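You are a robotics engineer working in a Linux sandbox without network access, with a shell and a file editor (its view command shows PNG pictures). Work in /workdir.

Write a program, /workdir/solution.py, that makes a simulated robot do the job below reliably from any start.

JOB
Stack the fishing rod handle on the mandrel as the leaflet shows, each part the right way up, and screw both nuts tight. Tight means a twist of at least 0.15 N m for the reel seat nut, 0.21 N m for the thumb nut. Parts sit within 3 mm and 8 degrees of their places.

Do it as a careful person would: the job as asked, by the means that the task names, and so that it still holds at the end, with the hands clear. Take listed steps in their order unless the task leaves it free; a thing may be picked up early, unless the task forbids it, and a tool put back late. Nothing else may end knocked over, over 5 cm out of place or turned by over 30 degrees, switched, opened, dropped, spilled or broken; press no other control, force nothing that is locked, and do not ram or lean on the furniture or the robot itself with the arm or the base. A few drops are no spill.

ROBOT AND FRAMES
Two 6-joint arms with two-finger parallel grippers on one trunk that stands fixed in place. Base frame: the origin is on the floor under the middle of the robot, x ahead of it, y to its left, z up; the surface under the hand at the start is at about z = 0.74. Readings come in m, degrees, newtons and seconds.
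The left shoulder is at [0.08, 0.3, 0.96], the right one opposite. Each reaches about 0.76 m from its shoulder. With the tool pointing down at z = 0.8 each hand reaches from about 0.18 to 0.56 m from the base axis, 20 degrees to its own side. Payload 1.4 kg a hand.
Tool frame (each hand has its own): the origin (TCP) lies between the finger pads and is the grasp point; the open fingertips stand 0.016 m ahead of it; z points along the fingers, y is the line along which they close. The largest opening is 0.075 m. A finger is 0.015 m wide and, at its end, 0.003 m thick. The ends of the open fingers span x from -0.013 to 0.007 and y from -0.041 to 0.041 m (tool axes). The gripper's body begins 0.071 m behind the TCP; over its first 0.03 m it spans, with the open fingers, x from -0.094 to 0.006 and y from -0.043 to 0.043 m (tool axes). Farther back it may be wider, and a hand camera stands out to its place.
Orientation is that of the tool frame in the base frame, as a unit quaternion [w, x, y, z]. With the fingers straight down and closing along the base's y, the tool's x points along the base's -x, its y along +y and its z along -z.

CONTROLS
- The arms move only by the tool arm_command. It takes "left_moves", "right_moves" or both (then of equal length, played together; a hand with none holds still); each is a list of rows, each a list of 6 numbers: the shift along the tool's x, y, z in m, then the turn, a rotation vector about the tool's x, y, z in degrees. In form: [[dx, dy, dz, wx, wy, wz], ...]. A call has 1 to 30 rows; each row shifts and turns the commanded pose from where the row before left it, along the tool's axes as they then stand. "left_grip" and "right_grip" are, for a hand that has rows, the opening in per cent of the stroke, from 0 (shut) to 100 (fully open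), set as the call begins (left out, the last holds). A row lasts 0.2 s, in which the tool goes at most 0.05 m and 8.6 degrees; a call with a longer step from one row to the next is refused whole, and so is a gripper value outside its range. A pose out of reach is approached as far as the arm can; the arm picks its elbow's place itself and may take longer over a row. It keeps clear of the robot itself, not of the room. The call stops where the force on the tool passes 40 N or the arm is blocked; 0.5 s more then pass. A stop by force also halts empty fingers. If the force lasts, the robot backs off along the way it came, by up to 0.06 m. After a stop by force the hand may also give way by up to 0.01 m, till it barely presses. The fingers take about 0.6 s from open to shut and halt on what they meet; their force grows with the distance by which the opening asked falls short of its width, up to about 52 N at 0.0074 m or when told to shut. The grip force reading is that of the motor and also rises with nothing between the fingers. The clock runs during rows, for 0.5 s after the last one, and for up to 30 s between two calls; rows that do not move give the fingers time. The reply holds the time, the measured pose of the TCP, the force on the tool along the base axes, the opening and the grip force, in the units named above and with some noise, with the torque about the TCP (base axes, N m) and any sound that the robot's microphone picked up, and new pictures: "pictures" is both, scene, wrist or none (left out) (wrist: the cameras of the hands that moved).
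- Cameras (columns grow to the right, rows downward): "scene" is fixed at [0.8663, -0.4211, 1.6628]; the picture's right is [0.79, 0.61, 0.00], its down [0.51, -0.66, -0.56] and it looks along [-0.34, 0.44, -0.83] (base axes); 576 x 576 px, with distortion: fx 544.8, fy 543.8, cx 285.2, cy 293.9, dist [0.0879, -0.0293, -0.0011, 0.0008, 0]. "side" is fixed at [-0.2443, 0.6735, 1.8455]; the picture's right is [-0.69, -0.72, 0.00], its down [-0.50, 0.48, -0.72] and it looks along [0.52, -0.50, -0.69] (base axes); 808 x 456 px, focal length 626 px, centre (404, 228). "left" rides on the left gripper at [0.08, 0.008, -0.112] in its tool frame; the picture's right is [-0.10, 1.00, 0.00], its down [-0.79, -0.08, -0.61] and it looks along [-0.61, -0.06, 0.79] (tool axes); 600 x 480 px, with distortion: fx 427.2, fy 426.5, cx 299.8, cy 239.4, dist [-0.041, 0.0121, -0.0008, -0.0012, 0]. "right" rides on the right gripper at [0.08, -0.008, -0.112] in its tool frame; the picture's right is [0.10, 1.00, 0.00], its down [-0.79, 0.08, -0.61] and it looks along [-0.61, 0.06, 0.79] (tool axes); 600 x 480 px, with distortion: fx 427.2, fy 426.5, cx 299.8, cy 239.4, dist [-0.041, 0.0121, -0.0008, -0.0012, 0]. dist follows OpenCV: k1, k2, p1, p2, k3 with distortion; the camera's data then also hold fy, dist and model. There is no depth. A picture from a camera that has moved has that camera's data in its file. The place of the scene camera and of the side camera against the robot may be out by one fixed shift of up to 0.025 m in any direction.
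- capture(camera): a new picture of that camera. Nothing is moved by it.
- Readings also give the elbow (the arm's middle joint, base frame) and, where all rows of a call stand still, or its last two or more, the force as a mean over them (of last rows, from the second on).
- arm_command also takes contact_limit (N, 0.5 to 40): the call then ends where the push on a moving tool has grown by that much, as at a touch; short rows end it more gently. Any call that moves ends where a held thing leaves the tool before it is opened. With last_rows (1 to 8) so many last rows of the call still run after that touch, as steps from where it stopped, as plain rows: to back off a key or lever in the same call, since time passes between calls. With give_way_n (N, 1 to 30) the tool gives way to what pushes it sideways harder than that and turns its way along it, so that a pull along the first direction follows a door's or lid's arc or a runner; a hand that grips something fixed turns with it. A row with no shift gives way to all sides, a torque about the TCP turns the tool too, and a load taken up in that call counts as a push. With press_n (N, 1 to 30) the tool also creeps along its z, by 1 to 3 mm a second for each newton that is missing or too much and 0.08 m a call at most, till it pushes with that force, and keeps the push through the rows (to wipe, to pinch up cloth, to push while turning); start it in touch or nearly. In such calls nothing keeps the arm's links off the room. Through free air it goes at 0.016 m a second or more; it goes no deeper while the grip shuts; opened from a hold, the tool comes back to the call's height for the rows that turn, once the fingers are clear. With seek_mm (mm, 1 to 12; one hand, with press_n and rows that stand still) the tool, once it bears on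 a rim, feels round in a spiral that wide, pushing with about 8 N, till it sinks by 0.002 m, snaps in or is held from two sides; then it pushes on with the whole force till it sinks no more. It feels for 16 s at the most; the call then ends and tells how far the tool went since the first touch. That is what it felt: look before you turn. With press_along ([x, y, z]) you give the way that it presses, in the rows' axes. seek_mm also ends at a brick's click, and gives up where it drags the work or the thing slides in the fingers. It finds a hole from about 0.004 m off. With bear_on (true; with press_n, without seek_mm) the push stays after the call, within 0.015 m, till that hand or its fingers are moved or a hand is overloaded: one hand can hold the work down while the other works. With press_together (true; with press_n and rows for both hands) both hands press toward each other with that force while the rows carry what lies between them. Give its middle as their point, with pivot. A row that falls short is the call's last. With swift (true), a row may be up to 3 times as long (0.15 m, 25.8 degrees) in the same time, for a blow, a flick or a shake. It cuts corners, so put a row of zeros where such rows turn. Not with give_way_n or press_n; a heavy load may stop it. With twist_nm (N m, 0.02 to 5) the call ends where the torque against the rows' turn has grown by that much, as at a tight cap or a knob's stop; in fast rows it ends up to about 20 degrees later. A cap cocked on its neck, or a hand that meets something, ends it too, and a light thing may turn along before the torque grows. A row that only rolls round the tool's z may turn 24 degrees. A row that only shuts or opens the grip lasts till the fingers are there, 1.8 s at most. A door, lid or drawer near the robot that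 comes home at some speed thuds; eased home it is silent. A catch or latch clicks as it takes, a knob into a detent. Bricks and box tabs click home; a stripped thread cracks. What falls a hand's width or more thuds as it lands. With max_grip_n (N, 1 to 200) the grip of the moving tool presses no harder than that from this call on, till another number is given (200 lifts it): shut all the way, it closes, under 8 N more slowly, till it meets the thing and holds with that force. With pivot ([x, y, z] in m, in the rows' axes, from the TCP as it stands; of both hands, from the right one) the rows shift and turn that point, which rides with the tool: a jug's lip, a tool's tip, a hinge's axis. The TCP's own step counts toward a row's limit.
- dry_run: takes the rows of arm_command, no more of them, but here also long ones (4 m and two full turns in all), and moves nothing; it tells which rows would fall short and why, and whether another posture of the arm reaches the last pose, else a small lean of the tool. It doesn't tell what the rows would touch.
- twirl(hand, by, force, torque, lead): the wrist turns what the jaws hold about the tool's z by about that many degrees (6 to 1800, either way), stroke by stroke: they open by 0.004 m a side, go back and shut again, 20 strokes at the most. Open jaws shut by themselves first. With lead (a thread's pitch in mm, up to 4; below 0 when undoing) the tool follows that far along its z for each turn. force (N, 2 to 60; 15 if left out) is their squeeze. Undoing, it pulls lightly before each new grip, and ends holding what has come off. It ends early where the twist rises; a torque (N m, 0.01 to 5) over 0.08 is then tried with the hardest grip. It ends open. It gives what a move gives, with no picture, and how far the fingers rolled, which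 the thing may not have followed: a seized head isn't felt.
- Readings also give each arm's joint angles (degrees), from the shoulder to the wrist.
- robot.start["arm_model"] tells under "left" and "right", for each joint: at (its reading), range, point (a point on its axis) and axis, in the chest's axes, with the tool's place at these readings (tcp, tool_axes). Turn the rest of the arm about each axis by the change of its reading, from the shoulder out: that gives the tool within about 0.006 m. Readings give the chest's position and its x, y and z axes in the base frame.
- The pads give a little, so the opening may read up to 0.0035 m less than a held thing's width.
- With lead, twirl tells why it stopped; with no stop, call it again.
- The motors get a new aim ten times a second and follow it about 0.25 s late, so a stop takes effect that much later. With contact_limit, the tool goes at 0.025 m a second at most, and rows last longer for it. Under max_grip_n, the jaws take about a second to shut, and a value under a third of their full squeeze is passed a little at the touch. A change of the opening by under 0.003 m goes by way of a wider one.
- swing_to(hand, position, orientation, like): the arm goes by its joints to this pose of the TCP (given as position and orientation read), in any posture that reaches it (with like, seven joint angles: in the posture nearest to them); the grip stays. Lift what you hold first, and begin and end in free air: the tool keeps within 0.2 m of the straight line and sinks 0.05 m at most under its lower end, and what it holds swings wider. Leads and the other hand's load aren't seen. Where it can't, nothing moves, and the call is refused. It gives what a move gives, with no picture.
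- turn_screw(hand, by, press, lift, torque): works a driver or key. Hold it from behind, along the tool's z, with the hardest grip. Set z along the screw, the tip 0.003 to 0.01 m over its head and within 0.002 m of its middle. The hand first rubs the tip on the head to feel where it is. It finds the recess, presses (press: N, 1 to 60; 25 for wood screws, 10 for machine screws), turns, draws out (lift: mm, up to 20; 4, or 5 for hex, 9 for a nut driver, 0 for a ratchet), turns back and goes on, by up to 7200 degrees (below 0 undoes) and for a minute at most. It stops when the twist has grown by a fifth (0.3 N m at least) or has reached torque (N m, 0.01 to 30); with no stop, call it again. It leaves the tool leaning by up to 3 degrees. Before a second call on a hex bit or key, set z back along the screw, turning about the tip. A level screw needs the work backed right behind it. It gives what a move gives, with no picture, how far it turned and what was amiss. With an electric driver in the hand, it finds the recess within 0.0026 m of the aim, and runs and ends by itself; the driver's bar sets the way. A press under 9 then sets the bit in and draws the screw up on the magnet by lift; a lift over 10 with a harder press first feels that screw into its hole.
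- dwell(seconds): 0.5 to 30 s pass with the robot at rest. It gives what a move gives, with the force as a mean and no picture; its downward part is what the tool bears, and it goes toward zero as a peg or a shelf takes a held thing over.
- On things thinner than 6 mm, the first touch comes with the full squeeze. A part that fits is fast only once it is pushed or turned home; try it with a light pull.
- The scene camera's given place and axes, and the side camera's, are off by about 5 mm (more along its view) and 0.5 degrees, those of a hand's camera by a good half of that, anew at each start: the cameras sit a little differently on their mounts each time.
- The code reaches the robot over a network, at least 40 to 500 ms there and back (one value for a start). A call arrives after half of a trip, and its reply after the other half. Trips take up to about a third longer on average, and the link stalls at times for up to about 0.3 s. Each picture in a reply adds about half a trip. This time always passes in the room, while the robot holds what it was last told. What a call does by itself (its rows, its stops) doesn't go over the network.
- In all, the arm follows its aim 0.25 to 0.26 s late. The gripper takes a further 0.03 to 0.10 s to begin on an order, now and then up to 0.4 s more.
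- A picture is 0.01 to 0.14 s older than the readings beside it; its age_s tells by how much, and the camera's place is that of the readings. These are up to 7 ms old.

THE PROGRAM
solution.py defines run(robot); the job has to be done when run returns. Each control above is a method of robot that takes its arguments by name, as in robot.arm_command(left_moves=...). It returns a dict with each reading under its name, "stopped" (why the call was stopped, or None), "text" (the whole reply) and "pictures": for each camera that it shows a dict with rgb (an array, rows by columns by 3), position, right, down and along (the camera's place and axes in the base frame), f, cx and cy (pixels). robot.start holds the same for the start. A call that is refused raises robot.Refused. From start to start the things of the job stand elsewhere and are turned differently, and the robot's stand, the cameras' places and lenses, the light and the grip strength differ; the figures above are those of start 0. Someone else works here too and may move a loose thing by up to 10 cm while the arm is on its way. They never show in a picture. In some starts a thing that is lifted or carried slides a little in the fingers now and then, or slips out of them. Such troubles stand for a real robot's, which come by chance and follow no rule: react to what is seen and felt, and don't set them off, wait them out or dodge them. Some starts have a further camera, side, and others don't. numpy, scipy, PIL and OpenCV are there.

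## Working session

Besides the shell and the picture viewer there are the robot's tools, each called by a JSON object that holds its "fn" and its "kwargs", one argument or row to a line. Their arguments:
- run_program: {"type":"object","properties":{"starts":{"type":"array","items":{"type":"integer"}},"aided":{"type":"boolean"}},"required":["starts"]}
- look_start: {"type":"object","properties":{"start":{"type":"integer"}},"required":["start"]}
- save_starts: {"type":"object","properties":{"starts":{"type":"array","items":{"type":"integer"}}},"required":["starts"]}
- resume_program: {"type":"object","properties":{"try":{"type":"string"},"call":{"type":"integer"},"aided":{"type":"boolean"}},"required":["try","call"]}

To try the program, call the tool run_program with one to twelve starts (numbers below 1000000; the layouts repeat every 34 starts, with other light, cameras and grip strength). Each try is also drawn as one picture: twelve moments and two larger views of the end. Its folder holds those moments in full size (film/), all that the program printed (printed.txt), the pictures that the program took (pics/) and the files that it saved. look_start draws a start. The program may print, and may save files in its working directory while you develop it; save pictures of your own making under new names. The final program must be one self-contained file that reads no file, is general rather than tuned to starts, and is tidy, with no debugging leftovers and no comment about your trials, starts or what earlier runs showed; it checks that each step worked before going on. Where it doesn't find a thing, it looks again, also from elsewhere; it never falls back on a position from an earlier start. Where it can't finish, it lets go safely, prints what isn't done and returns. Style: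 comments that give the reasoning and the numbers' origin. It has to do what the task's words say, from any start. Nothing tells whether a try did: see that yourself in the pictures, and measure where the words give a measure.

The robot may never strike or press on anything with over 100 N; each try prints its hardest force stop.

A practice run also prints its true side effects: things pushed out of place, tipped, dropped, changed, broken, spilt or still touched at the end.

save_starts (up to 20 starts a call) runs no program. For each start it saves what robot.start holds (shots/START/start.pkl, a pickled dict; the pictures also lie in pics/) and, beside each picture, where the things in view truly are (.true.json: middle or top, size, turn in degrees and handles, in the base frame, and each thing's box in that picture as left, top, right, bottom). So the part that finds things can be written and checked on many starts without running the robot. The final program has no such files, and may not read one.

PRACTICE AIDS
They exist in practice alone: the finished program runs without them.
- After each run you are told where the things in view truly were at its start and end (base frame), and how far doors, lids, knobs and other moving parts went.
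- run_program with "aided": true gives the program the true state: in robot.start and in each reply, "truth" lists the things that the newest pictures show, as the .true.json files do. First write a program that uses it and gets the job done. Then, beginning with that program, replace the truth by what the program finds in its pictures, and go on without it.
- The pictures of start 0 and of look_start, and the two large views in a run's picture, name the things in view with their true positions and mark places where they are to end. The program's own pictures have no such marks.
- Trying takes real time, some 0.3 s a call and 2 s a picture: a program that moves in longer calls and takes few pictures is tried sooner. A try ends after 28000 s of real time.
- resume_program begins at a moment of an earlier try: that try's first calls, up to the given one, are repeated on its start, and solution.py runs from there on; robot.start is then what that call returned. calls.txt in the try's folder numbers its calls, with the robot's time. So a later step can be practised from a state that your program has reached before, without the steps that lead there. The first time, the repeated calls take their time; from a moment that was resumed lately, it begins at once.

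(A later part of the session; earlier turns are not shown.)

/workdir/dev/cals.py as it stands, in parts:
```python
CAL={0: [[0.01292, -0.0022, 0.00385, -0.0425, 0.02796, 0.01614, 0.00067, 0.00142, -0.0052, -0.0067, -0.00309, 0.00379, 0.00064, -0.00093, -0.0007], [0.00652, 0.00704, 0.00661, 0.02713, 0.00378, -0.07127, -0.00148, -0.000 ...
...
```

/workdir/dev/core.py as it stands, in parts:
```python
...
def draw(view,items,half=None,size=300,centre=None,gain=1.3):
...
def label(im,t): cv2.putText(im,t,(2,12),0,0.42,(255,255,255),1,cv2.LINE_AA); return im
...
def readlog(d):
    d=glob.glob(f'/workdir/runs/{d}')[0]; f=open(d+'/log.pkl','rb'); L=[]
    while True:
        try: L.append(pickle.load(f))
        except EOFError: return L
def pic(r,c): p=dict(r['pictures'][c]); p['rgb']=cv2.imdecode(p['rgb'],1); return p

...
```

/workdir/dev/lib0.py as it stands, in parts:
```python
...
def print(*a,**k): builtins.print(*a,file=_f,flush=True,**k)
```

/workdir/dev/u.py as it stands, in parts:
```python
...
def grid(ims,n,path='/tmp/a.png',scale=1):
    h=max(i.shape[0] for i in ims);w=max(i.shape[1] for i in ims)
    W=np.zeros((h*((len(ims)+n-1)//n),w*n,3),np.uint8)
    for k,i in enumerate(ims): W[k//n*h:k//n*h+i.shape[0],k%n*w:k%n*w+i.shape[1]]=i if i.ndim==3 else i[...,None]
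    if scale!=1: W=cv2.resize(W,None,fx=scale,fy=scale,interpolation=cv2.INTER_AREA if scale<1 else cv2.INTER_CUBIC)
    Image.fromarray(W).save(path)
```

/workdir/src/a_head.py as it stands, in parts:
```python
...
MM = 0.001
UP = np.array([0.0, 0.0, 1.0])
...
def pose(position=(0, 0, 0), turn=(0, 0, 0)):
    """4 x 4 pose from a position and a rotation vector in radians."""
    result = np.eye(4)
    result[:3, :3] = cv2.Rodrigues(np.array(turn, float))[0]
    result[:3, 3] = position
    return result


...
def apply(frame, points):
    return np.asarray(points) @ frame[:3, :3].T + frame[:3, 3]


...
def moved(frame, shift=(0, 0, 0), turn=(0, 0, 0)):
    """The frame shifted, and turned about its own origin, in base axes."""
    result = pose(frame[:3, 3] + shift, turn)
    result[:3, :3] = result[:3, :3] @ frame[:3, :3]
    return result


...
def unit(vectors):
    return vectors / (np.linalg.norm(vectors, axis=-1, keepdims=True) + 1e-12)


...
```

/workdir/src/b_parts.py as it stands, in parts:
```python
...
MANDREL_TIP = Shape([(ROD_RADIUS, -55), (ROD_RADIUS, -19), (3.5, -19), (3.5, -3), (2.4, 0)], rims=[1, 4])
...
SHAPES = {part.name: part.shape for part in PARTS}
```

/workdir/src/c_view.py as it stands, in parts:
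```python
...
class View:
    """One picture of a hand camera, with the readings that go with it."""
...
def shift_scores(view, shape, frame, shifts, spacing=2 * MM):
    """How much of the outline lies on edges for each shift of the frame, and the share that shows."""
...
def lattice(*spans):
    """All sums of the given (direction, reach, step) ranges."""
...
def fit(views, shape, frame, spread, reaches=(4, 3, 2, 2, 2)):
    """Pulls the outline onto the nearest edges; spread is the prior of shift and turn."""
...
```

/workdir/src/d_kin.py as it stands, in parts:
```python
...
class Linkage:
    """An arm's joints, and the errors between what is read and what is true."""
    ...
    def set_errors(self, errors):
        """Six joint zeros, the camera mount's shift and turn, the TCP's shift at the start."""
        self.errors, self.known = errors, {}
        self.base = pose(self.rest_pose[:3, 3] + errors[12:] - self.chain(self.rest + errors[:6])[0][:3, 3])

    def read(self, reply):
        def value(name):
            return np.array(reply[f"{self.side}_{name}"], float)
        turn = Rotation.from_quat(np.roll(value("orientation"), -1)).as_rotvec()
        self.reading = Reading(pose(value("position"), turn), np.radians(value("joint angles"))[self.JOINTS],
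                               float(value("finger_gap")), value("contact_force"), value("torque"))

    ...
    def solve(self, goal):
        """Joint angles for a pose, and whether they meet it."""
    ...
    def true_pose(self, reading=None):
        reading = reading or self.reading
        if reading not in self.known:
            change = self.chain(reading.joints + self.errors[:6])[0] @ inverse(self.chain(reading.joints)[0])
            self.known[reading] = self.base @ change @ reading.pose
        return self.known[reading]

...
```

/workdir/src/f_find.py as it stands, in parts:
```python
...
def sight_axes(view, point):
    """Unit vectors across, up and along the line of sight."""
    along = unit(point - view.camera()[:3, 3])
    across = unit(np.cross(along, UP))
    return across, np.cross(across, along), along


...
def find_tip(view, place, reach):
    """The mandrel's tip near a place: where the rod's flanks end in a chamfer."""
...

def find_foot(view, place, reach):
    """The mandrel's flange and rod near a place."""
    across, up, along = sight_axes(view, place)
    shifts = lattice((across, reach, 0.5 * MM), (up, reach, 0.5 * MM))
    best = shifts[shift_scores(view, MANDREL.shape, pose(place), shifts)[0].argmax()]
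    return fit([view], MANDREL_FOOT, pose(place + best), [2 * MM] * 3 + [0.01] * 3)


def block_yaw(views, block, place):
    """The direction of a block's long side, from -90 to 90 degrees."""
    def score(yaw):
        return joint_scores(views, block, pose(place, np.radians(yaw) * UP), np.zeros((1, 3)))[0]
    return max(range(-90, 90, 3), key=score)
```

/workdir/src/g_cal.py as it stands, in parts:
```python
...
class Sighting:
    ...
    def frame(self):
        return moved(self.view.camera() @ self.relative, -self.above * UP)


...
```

```bash
cd /workdir && grep -B1 -E "^R (grip|12)" runs/016_start8/out.txt | grep '#' | cut -c1-100 | awk '{print $1,$NF}' | tr '\n' ' '; echo; grep -vE "^R|==|err" runs/014_start4/out.txt | head -34 | cut -c1-130; python3 - <<'E'
import sys; sys.path.insert(0,'dev')
from core import *
for d in ['007_start8','014_start4']:
    L=readlog(d); print(d,len(L),[(i,n[:3],list(r['pictures'])) for i,(n,kw,r) in enumerate(L) if r['pictures']][:22])
E
cat dev/e4.py | head -70
```

```text
#3 g24.6/16 #7 g24.8/15 #12 right #15 g24.6/18 #19 g24.6/18 #24 right #27 g24.6/30 #31 g24.4/29 #36 right #39 g24.4/38 #43 g24.4/39 #48 right #51 g24.4/60 #55 g24.2/60 #60 right 
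  #1 arm t3/3 L11 [358.2 317.9 828.8] F[-1.2 -0.4  0.1] Tz0.05 g46.0/0 left
  #2 arm t4/5 L5 [378.9 318.9 778.1] F[-0.7  0.   0.4] Tz0.0 g46.0/0 left
  #3 arm t6/6 L2 [378.5 318.7 761.8] F[0.1 1.1 2.1] Tz-0.01 g46.0/0
  #4 arm t6/8 L1 [382.2 318.1 762.3] F[ 0.3 -0.5  0.3] Tz-0.04 g46.0/0
  #5 arm t7/9 L1 [380.2 318.7 762. ] F[0.8 0.6 0. ] Tz-0.02 g46.0/0
  #6 arm t8/11 L1 [384.3 318.2 761.3] F[-0.9  0.6  2.3] Tz-0.04 g46.0/0 left
  #7 arm t10/16 L1 [383.8 318.6 761.2] F[-0.8  1.3  3. ] Tz0.0 g24.4/21
  #8 arm t11/19 L4 [380.1 318.1 799.2] F[ 0.7 -0.5 -0.9] Tz-0.02 g24.4/22 left
  #9 arm t14/23 R14 [ 469.9  -39.  1055.9] F[-2.8 -1.  -1.3] Tz0.04 g75.0/0
  #10 arm t18/27 L14 [ 489.2   62.5 1045.3] F[-0.3  0.   0.1] Tz0.04 g24.4/22 left
  #11 cap t0/30 right
  #12 arm t19/31 L2 [ 502.8   62.  1044.2] F[-0.7  0.8  0. ] Tz0.04 g24.4/22
  #13 arm t20/32 L1 [ 503.7   61.1 1043.7] F[-0.6  0.2 -1.3] Tz-0.01 g24.4/22
  #14 arm t21/32 L1 [ 503.7   61.1 1043.7] F[-0.8  0.2 -0.5] Tz-0.02 g24.4/21
  #15 arm t21/33 L1 [ 503.7   61.2 1043.5] F[-0.7 -0.7  0.8] Tz0.02 g24.4/22
  #16 arm t22/34 L2 [ 503.3   61.7 1037.4] F[-0.4  0.2 -1.4] Tz0.05 g24.4/22
  #17 arm t27/40 L19 [ 502.4   61.  1035.6] F[ 1.1 -1.5  1.3] Tz0.01 g24.2/21 left
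  #18 arm t30/45 L13 [ 502.3   61.4 1032.3] F[ 3.1 -2.2  0.5] Tz-0.02 g24.2/22 left
  #19 arm t32/48 L7 [503.3  60.3 996.1] F[-1.1  0.5 -1.2] Tz-0.03 g24.2/22 left
  #20 arm t33/49 L3 [503.2  60.4 996.3] F[-0.5  0.5 -0.8] Tz0.02 g46.3/0
  #21 arm t35/50 L3 [423.6 104.  993.7] F[ 1.3 -0.4  1. ] Tz-0.04 g46.3/0
  #22 arm t38/53 R13 [ 390.9 -271.2  835.7] F[-0.5 -0.3  0.6] Tz0.02 g46.0/0 right
  #23 arm t39/55 R5 [ 410.4 -269.9  787.5] F[-1.6  0.1  0.2] Tz-0.01 g46.0/0 right
  #24 arm t40/56 R2 [ 411.5 -269.9  772.2] F[ 0.1 -0.1  1.2] Tz0.03 g46.0/0
  #25 arm t41/57 R1 [ 411.6 -269.4  767. ] F[0.2 0.4 0.6] Tz-0.02 g46.0/0 right
  #26 arm t43/59 R1 [ 412.1 -269.7  767.1] F[-0.5 -0.1  0.9] Tz0.0 g23.8/21
  #27 arm t44/62 R3 [ 409.9 -269.   806.6] F[ 1.3  0.5 -0.7] Tz-0.01 g23.8/21 right
  #28 arm t46/64 L8 [ 452.3  147.9 1046.8] F[-1.9  0.5 -1.6] Tz-0.01 g75.0/0
  #29 arm t50/69 R15 [ 492.5   52.  1052.3] F[1.9 1.9 0.5] Tz0.01 g23.8/21 right
  #30 cap t0/70 left
  #31 arm t51/71 R1 [ 495.4   53.3 1052.2] F[-1.9 -1.1 -2. ] Tz0.01 g23.8/22
  #32 arm t52/72 R2 [ 495.8   53.2 1046.2] F[0.8 0.6 0.8] Tz-0.01 g23.8/21
  #33 arm t56/78 R19 [ 494.7   50.7 1042.5] F[0.8 0.6 0.8] Tz0.01 g23.8/22 right
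  #34 arm t60/83 R13 [ 492.    50.5 1034.5] F[0.8 2.  1.5] Tz-0.02 g23.8/21 right
007_start8 174 [(0, 'sta', ['scene', 'right', 'left', 'side']), (1, 'arm', ['left']), (3, 'arm', ['left']), (5, 'arm', ['left']), (7, 'arm', ['left']), (8, 'cap', ['right']), (13, 'arm', ['left']), (14, 'arm', ['left']), (16, 'arm', ['left']), (17, 'arm', ['left']), (19, 'arm', ['left']), (21, 'arm', ['left']), (22, 'arm', ['left']), (23, 'cap', ['right']), (26, 'arm', ['left']), (27, 'arm', ['left']), (29, 'arm', ['left']), (30, 'arm', ['left']), (32, 'arm', ['left']), (34, 'arm', ['left']), (35, 'arm', ['left']), (36, 'cap', ['right'])]
014_start4 87 [(0, 'sta', ['scene', 'right', 'left', 'side']), (1, 'arm', ['left']), (2, 'arm', ['left']), (6, 'arm', ['left']), (8, 'arm', ['left']), (10, 'arm', ['left']), (11, 'cap', ['right']), (17, 'arm', ['left']), (18, 'arm', ['left']), (19, 'arm', ['left']), (22, 'arm', ['right']), (23, 'arm', ['right']), (25, 'arm', ['right']), (27, 'arm', ['right']), (29, 'arm', ['right']), (30, 'cap', ['left']), (33, 'arm', ['right']), (34, 'arm', ['right']), (35, 'arm', ['right']), (38, 'arm', ['right']), (39, 'arm', ['right']), (41, 'arm', ['right'])]
M=np.array([0.5,0.060,1.026])
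def run(robot):
    s=0 if robot.start['time_s']<100 else 8
    say('arm_model' in robot.start); robot.start['arm_model']=AM[s]
    robot=_Spy(robot); L,R=A=[Arm(robot,'left'),Arm(robot,'right')]
    for a,e in zip(A,CAL[s]): a.set_errors(np.array(e))
    def tr(r,n): return [(t['centre'],t['yaw'],t['tilt']) for t in r['truth'] if t['name']==n][0]
    if s==0:
        c=np.array(tr(robot.start,'dark burl ring')[0]); g0=moved(L.true_pose(),M+UP*.0065-c); y=L.bearing(M); B=np.array([heading(y),heading(y+90),UP])
        for dx in(-2.4,-1.2,0,1.2,2.4):
            for dy in(-2.4,-1.2,0,1.2,2.4):
                g=moved(g0,np.array([dx,dy,0])@B*MM)
                def rel(): return f'{B@difference(L.true_pose(),g0)[0]*1e3} F{B@L.reading.force}'
                L.move(moved(g,UP*.004)); o=rel()
                L.move(moved(g,-UP*.006),step=.003); o+=' | '+rel(); h=L.true_pose()
                L.move(*[L.pushing(h,-2.5*UP+1.5*heading(y+p)) for p in range(180,180+720,60)],L.pushing(h,-2.5*UP)); o+=' | '+rel()
                say('R',dx,dy,o); h=L.true_pose(); L.move(h,moved(h,UP*(g[2,3]+.005-h[2,3])),step=.005)
    else:
        c=np.array(tr(robot.start,'reel seat nut')[0]); g0=moved(R.true_pose(),np.r_[M[:2]-c[:2],0]); y0=R.bearing(M)
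        L.move(tool_pose([.42,.22,1.0],-60,50))
        def about(g,d): return pose(M,UP*np.radians(d))@pose(-M)@g
        def look(t):
            r=robot.capture(camera='right'); say('R',t,tr(r,'reel seat nut'),tr(r,'reel seat'),R.true_pose()[2,3]*1e3,R.reading.force)
        R.move(moved(g0,-UP*.008),step=.002); look('down'); h=R.true_pose()
        R.move(*[R.pushing(h,-2.5*UP+1.5*heading(y0+p)) for p in range(180,180+720,60)],R.pushing(h,-2.5*UP)); look('wig')
        at=0
        for k in range(7):
            g=moved(g0,UP*(R.true_pose()[2,3]-g0[2,3]))
            R.move(*[R.pushing(about(g,d),-2.5*UP*(k<3)) for d in np.arange(at,-45.1,-7.5)]); look('turned')
            R.move(about(g,-45),gap=.04,rest=1); look('open')
            g=moved(g0,UP*(R.true_pose()[2,3]-g0[2,3]))
            R.move(*[about(g,d) for d in np.arange(-45,45.1,7.5)]); at=45
            R.move(rest=1,gap=0,max_grip_n=20)
```

```bash
cd /workdir && python3 - <<'E'
import re
s=open('src/f_find.py').read()
a=s.index('def find_foot'); b=s.index('def block_yaw')
s=s[:a]+'''def locate(view, shape, frame, reach, leans=(0,)):
    """The body within reach of where it is expected; leans are tried about the line of sight."""
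    across, up, along = sight_axes(view, frame[:3, 3])
    shifts = lattice((across, reach, 0.5 * MM), (up, reach, 0.5 * MM), (along, 4 * MM, 4 * MM))
    frames = [moved(frame, turn=np.radians(lean) * unit(along * [1, 1, 0])) for lean in leans]
    merit = np.array([shift_scores(view, shape, leaning, shifts)[0] for leaning in frames])
    merit -= 0.05 * (np.linalg.norm(shifts, axis=1) / reach) ** 2 + 0.002 * np.abs(leans)[:, None]
    lean, shift = np.unravel_index(merit.argmax(), merit.shape)
    return fit([view], shape, moved(frames[lean], shifts[shift]),
               [2 * MM] * 3 + [0.01 + 0.04 * (len(leans) > 1)] * 3, (3, 2, 2, 2))


'''+s[b:]
open('src/f_find.py','w').write(s)
E
cat > dev/held.py <<'E'
import sys,time; sys.path.insert(0,'/workdir/dev')
from core import *
from cals import *
np.set_printoptions(precision=1)
M=np.array([.5,.06,1.026]); ims=[]
for d in sys.argv[1:]:
    s=int(d.split('start')[1]); L=readlog(d); A={k:Linkage(L[0][2],k) for k in('left','right')}
    for a,e in zip(A.values(),CAL[s]): a.set_errors(np.array(e))
    for i,(n,kw,r) in enumerate(L):
        if n!='capture':
            for a in A.values(): a.read(r)
            continue
        o=A[kw['camera']]; a=[x for x in A.values() if x is not o][0]; p=L[i-1][2]
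        if a.side not in p['pictures']: continue
        t=min(p['truth'],key=lambda t:np.linalg.norm(t['centre']-a.true_pose()[:3,3])); sh=SHAPES[t['name']]
        if t['centre'][2]<1.02: continue
        V=[View(a,pic(p,a.side),o),View(o,pic(r,o.side),a)]
        true=np.array(t['centre'])-UP*sh.height/2; guess=pose(true+np.random.RandomState(i).uniform(-2,2,3)*MM); t0=time.time()
        rows=[];off=[];lean=[];sc=[];hz=[]
        for v in V:
            tip=find_tip(v,M,10*MM); ac,up,al=sight_axes(v,M); v.nudge=ac*(ac@(M-tip.frame[:3,3]))
            f=locate(v,sh,guess,6*MM,range(-12,13,3))
            rows.append(ac[:2]); off.append(ac@(apply(f.frame,[0,0,sh.height/2])-t['centre'])); lean.append(ac@f.frame[:3,2]); sc+=[tip.score,f.score]; hz+=[(tip.frame[2,3]-M[2]),f.frame[2,3]-true[2]]
            ims.append(label(draw(v,[(sh,f.frame),(MANDREL_TIP,moved(tip.frame,v.nudge))],size=200),f"{t['name'][:9]} {f.score:.2f}"))
        print(d,t['name'][:12].ljust(12),'err',np.linalg.solve(rows,off)*1e3,'lean',np.degrees(np.linalg.solve(rows,lean)),t['tilt'],'sc',(np.array(sc)*100).astype(int),'dz',np.array(hz)*1e3,round(time.time()-t0,1))
grid(ims,8)
E
OMP_NUM_THREADS=1 python3 dev/held.py 007_start8 014_start0 014_start3 014_start4
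```

```text
007_start8 butt cap     err [0.4 0.1] lean [-0.  -2.3] 2 sc [92 78 66 76] dz [ 1.8  1.4 -0.5 -0.2] 0.8
007_start8 dark burl ri err [-0.3  0.2] lean [3.4 2.4] 4 sc [91 84 66 96] dz [ 2.   1.5 -0.2  0.5] 0.6
007_start8 cork ring    err [ 0.2 -0.2] lean [0.2 0.2] 0 sc [93 91 66 91] dz [ 1.5  2.1 -0.3  0.3] 0.6
007_start8 green burl r err [-0.   0.6] lean [ 2.3 -0.6] 1 sc [90 84 63 92] dz [ 1.2  0.7 -0.3  0.5] 0.7
007_start8 cork ring    err [-0.7  0.5] lean [0.3 0.3] 0 sc [88 90 57 91] dz [ 1.4  1.6 -0.2 -0.2] 0.7
007_start8 red burl rin err [ 0.4 -0.3] lean [ 0.1 -1.1] 1 sc [80 89 69 94] dz [-1.4  1.   0.7  0.3] 0.6
007_start8 trim ring    err [ 0.  -0.3] lean [7.9 7.3] 1 sc [73 92 88 84] dz [ 0.9  1.   0.8 -0.1] 0.7
007_start8 reel seat    err [0.7 0.2] lean [0.3 1.1] 2 sc [76 71 89 88] dz [0.7 1.9 0.7 2.1] 0.7
007_start8 wooden inser err [ 1.  -0.7] lean [ 1.2 -0.1] 1 sc [79 89 66 90] dz [-4.6  2.1 -1.7  0.1] 0.7
007_start8 sliding hood err [ 0.1 -0.8] lean [4.7 4.7] 3 sc [77 78 85 63] dz [-2.5 -0.4  1.3 -0. ] 0.6
007_start8 cushion ring err [-2.7 -1.5] lean [4.4 1.5] 2 sc [78 86 84 72] dz [-1.7  0.2 -1.6  0.6] 0.5
007_start8 reel seat nu err [-0.5 -0.1] lean [2.2 3.4] 2 sc [79 91 85 83] dz [-3.9  0.  -1.4  0.3] 0.6
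014_start0 tapered fore err [ 0.2 -0.4] lean [ 0.2 -1.6] 2 sc [89 96 85 91] dz [1.9 2.6 0.5 1.9] 0.7
014_start0 sliding hood err [-1.1 -1.8] lean [0.9 1.5] 1 sc [88 87 61 72] dz [ 0.9 -0.1 -0.3  1.1] 0.7
014_start0 clamp washer err [0.2 0.2] lean [2.  3.2] 2 sc [86 87 81 94] dz [ 1.2  1.  -3.6  1.1] 0.5
014_start0 thumb nut    err [ 0.5 -0.7] lean [0.2 0.1] 0 sc [94 89 86 79] dz [ 1.5  1.9 -0.1 -0.2] 0.7
014_start3 tapered fore err [0.8 0. ] lean [ 0.6 -2.2] 2 sc [91 95 82 82] dz [0.6 0.4 1.7 3.1] 0.6
014_start3 winding chec err [0.6 0.4] lean [-1.3 -0.5] 1 sc [82 89 77 88] dz [ 1.   0.2  0.2 -0. ] 0.6
014_start3 clamp washer err [0.4 0.4] lean [2.6 2.2] 1 sc [76 82 82 70] dz [ 1.4  0.3  2.7 -0. ] 0.5
014_start3 thumb nut    err [0.4 0.1] lean [0.2 0.4] 1 sc [92 91 82 78] dz [ 0.1 -0.1  1.4  1.7] 0.6
014_start4 tapered fore err [0.6 0.4] lean [ 1.8 -0.5] 1 sc [93 92 79 91] dz [ 1.3  0.5 -1.4  0.1] 0.5
014_start4 sliding hood err [ 0.1 -1. ] lean [1.8 2.6] 1 sc [80 83 86 77] dz [-0.4 -0.8 -0.7  0.3] 0.6
014_start4 clamp washer err [-0.5 -0.3] lean [9.2 8.6] 1 sc [86 80 83 78] dz [ 0.1 -0.1 -0.3  2.8] 0.5
014_start4 thumb nut    err [0.7 0.5] lean [1.6 2.6] 3 sc [84 82 71 77] dz [-1.7  0.2 -3.6 -1.2] 0.7
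```

View /tmp/a.png

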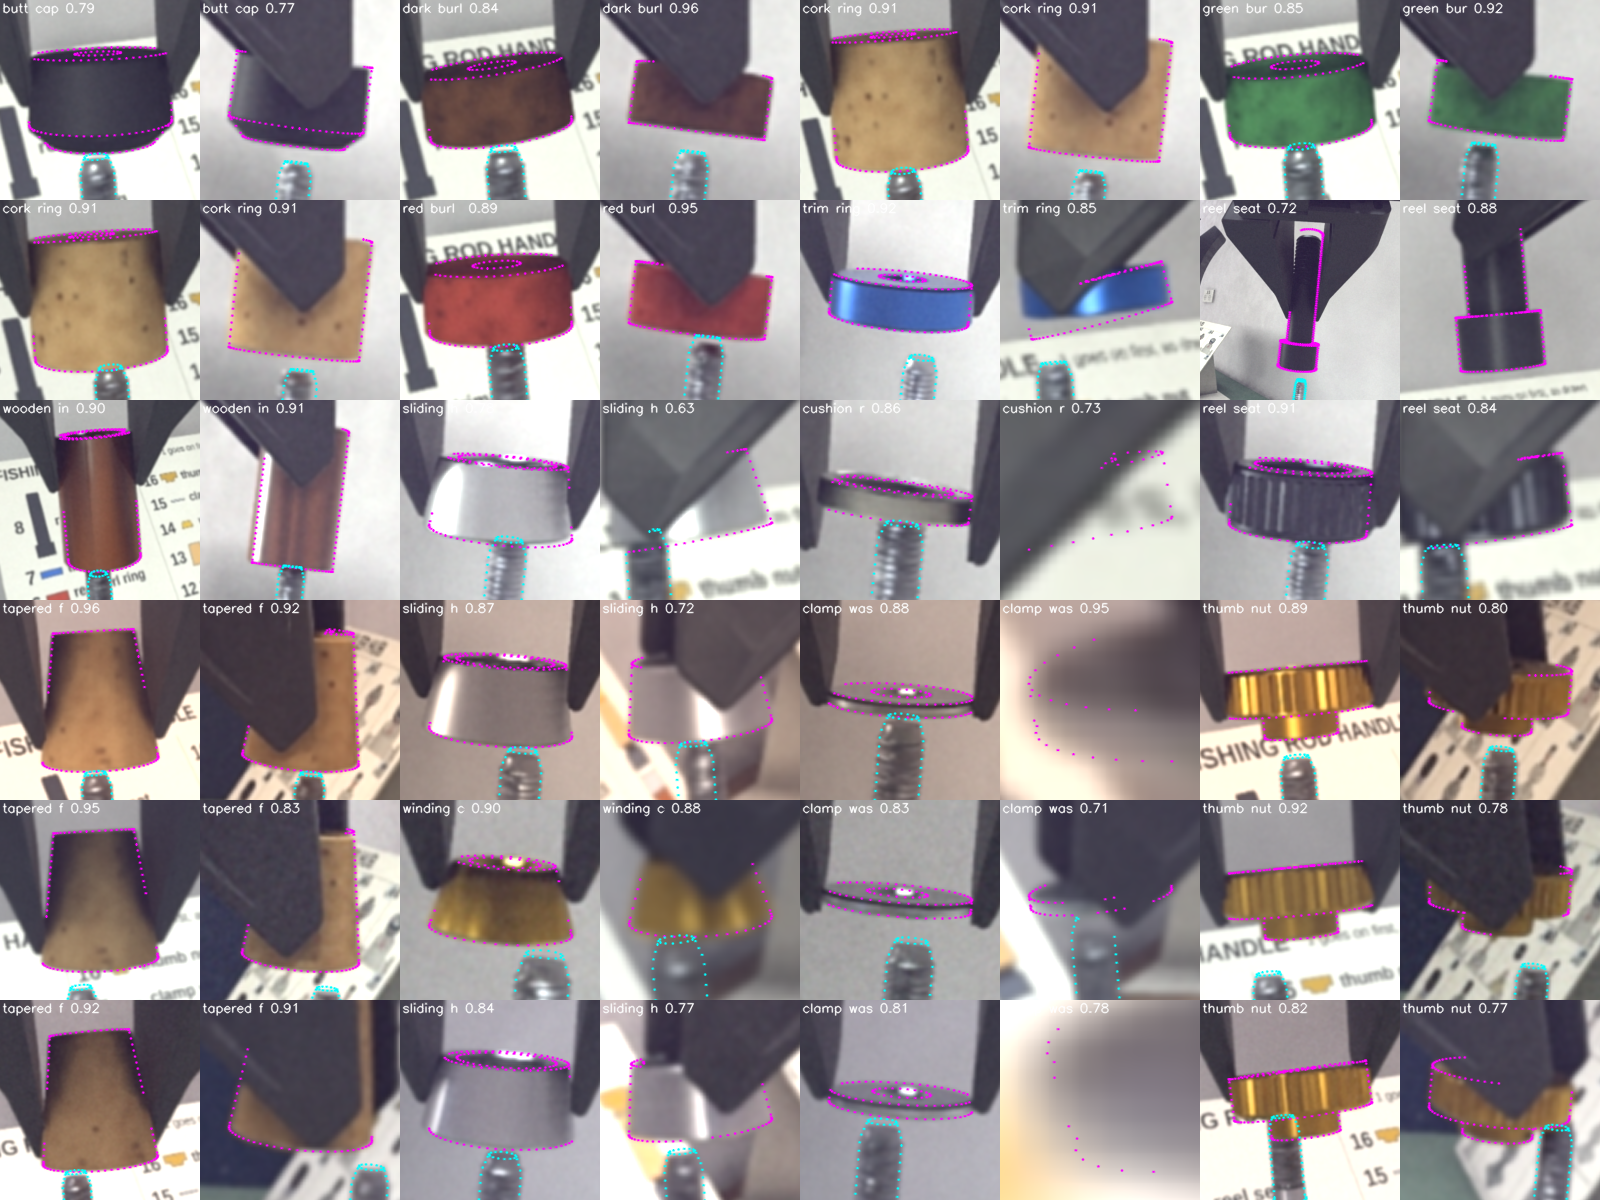

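```bash
cd /workdir && cat > dev/held2.py <<'E'
import sys,time; sys.path.insert(0,'/workdir/dev')
from core import *
from cals import *
np.set_printoptions(precision=1)
M=np.array([.5,.06,1.026]); ims=[]
for d in sys.argv[1:]:
    s=int(d.split('start')[1]); L=readlog(d); A={k:Linkage(L[0][2],k) for k in('left','right')}; out={}
    for a,e in zip(A.values(),CAL[s]): a.set_errors(np.array(e))
    for i,(n,kw,r) in enumerate(L[1:]):
        if n=='capture' or not r['pictures']: continue
        for a in A.values(): a.read(r)
        a=A[list(r['pictures'])[0]]
        if not r['truth']: continue
        t=min(r['truth'],key=lambda t:np.linalg.norm(t['centre']-a.true_pose()[:3,3])); sh=SHAPES[t['name']]
        if np.linalg.norm(t['centre']-a.true_pose()[:3,3])>.04: continue
        v=View(a,pic(r,a.side))
        true=np.array(t['centre'])-UP*sh.height/2; guess=pose(true+np.random.RandomState(i).uniform(-2,2,3)*MM)
        ac,up,al=sight_axes(v,true)
        f=locate(v,sh,guess,6*MM); f=fit([v],sh,f.frame,[8*MM]*3+[.1]*3)
        e=apply(f.frame,[0,0,sh.height/2])-t['centre']
        out.setdefault(t['name'][:10]+a.side[0],[]).append(f"{'*' if true[2]>1 else ''}{e@al*1e3:.1f}/{np.degrees(np.arccos(f.frame[2,2])):.0f}-{t['tilt']}")
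    for k,o in out.items(): print(s,k.ljust(11),*o)
E
OMP_NUM_THREADS=1 python3 dev/held2.py 007_start8 014_start0 014_start3 014_start4
```

```text
8 butt capl   0.8/2-0 0.1/2-2 *-5.6/2-2 *-6.5/2-1 2.4/1-1
8 dark burl l -2.2/1-0 1.9/4-4 *-4.3/4-4 *1.9/4-4 2.3/4-4
8 cork ringl  -1.5/2-0 -4.4/3-0 *-0.5/0-0 *0.0/1-0 0.8/1-0 -3.8/5-0 -3.8/4-0 *-1.2/1-0 *0.1/0-0 1.4/1-0
8 green burll -1.5/0-0 0.5/2-1 *2.2/1-1 *2.3/1-1 2.5/1-1
8 red burl rl 0.6/1-0 0.8/0-1 *2.5/1-1 *3.4/2-2 *4.4/1-39
8 trim ringr  -4.1/1-0 0.1/1-1 *2.8/2-1 *3.0/1-1
8 reel seatr  -2.9/5-0 -1.3/5-1 *-1.2/1-2 *-1.6/1-2 *-5.9/1-19
8 wooden insl -2.2/3-0 -0.4/0-0 *0.6/1-1 *0.4/0-1 -0.5/0-1
8 reel seatl  -1.8/3-0
8 sliding hor -2.4/2-0 0.3/4-3 *9.5/3-3 *10.0/4-4 9.7/4-4 4.6/1-4
8 cushion rir 0.5/2-0 -2.5/2-2 *1.6/5-2 *-6.7/4-2 -6.7/2-2 6.1/2-2
8 reel seat r -3.0/1-0 1.5/3-3 *4.5/2-2 *3.7/2-3 3.2/3-3
0 tapered fol -2.1/1-0 -0.4/1-0 1.0/2-1 *-0.9/1-2 *-1.2/1-1 *-1.3/1-1 -0.2/1-1
0 sliding hor 0.7/2-0 -3.6/3-0 0.5/1-0 *8.1/1-1 *9.2/1-1 *1.5/1-1 9.2/3-3
0 trim ringr  -0.2/0-0
0 clamp washr -3.2/1-0 -3.1/1-0 -1.5/1-1 *-1.5/2-2 *3.3/1-5 *-2.9/3-2 -0.9/3-4
0 thumb nutl  1.4/1-0 6.3/1-0 1.3/2-1 *0.0/1-0 *1.4/3-1 *2.3/3-0 *-1.9/2-0 *-0.3/4-0 *0.3/4-0 *-8.0/3-0 *-3.9/2-0 *-8.3/2-0 *5.1/4-0 *1.0/2-0 *-10.8/2-0 *1.2/2-0 *2.0/2-0 *1.0/2-0
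3 tapered fol -6.5/1-0 -0.4/0-0 -1.2/1-2 *3.5/1-2 *2.4/1-2 *2.3/1-2 3.1/0-1
3 sliding hor -4.1/3-0
3 winding chr 1.1/1-0 2.8/2-0 5.0/1-0 *4.1/0-1 *2.9/0-0
3 clamp washr -0.4/1-0 -0.3/1-0 2.9/1-0 *0.8/1-1 *0.1/2-1 *-0.9/2-2 12.0/2-1
3 thumb nutl  -2.2/2-0 -0.5/2-0 0.2/2-1 *3.9/1-1 *2.9/2-1 *3.5/3-1 *-0.6/2-0 *1.4/1-0 *1.4/1-0 *1.5/1-0 *0.2/1-0 *1.1/1-0 *-0.2/1-0 *1.5/1-0 *2.8/1-0 *0.7/1-0 *2.1/1-0 *0.2/1-0
4 tapered fol -1.6/4-0 0.7/1-0 -0.1/1-1 *-0.2/1-1 *4.6/2-2 *3.8/1-2 4.5/1-2
4 sliding hor 1.0/3-0 -4.8/1-0 -0.1/2-1 *8.5/1-1 *9.2/1-2 *10.2/1-2 9.6/0-0
4 trim ringr  -0.7/1-0
4 clamp washr -2.4/1-0 -1.9/1-0 -0.1/1-0 *1.0/1-1 *-4.5/3-7 *6.5/4-7 3.4/3-8
4 thumb nutl  -1.9/1-0 -2.8/4-0 -1.7/4-3 *3.7/3-3
```

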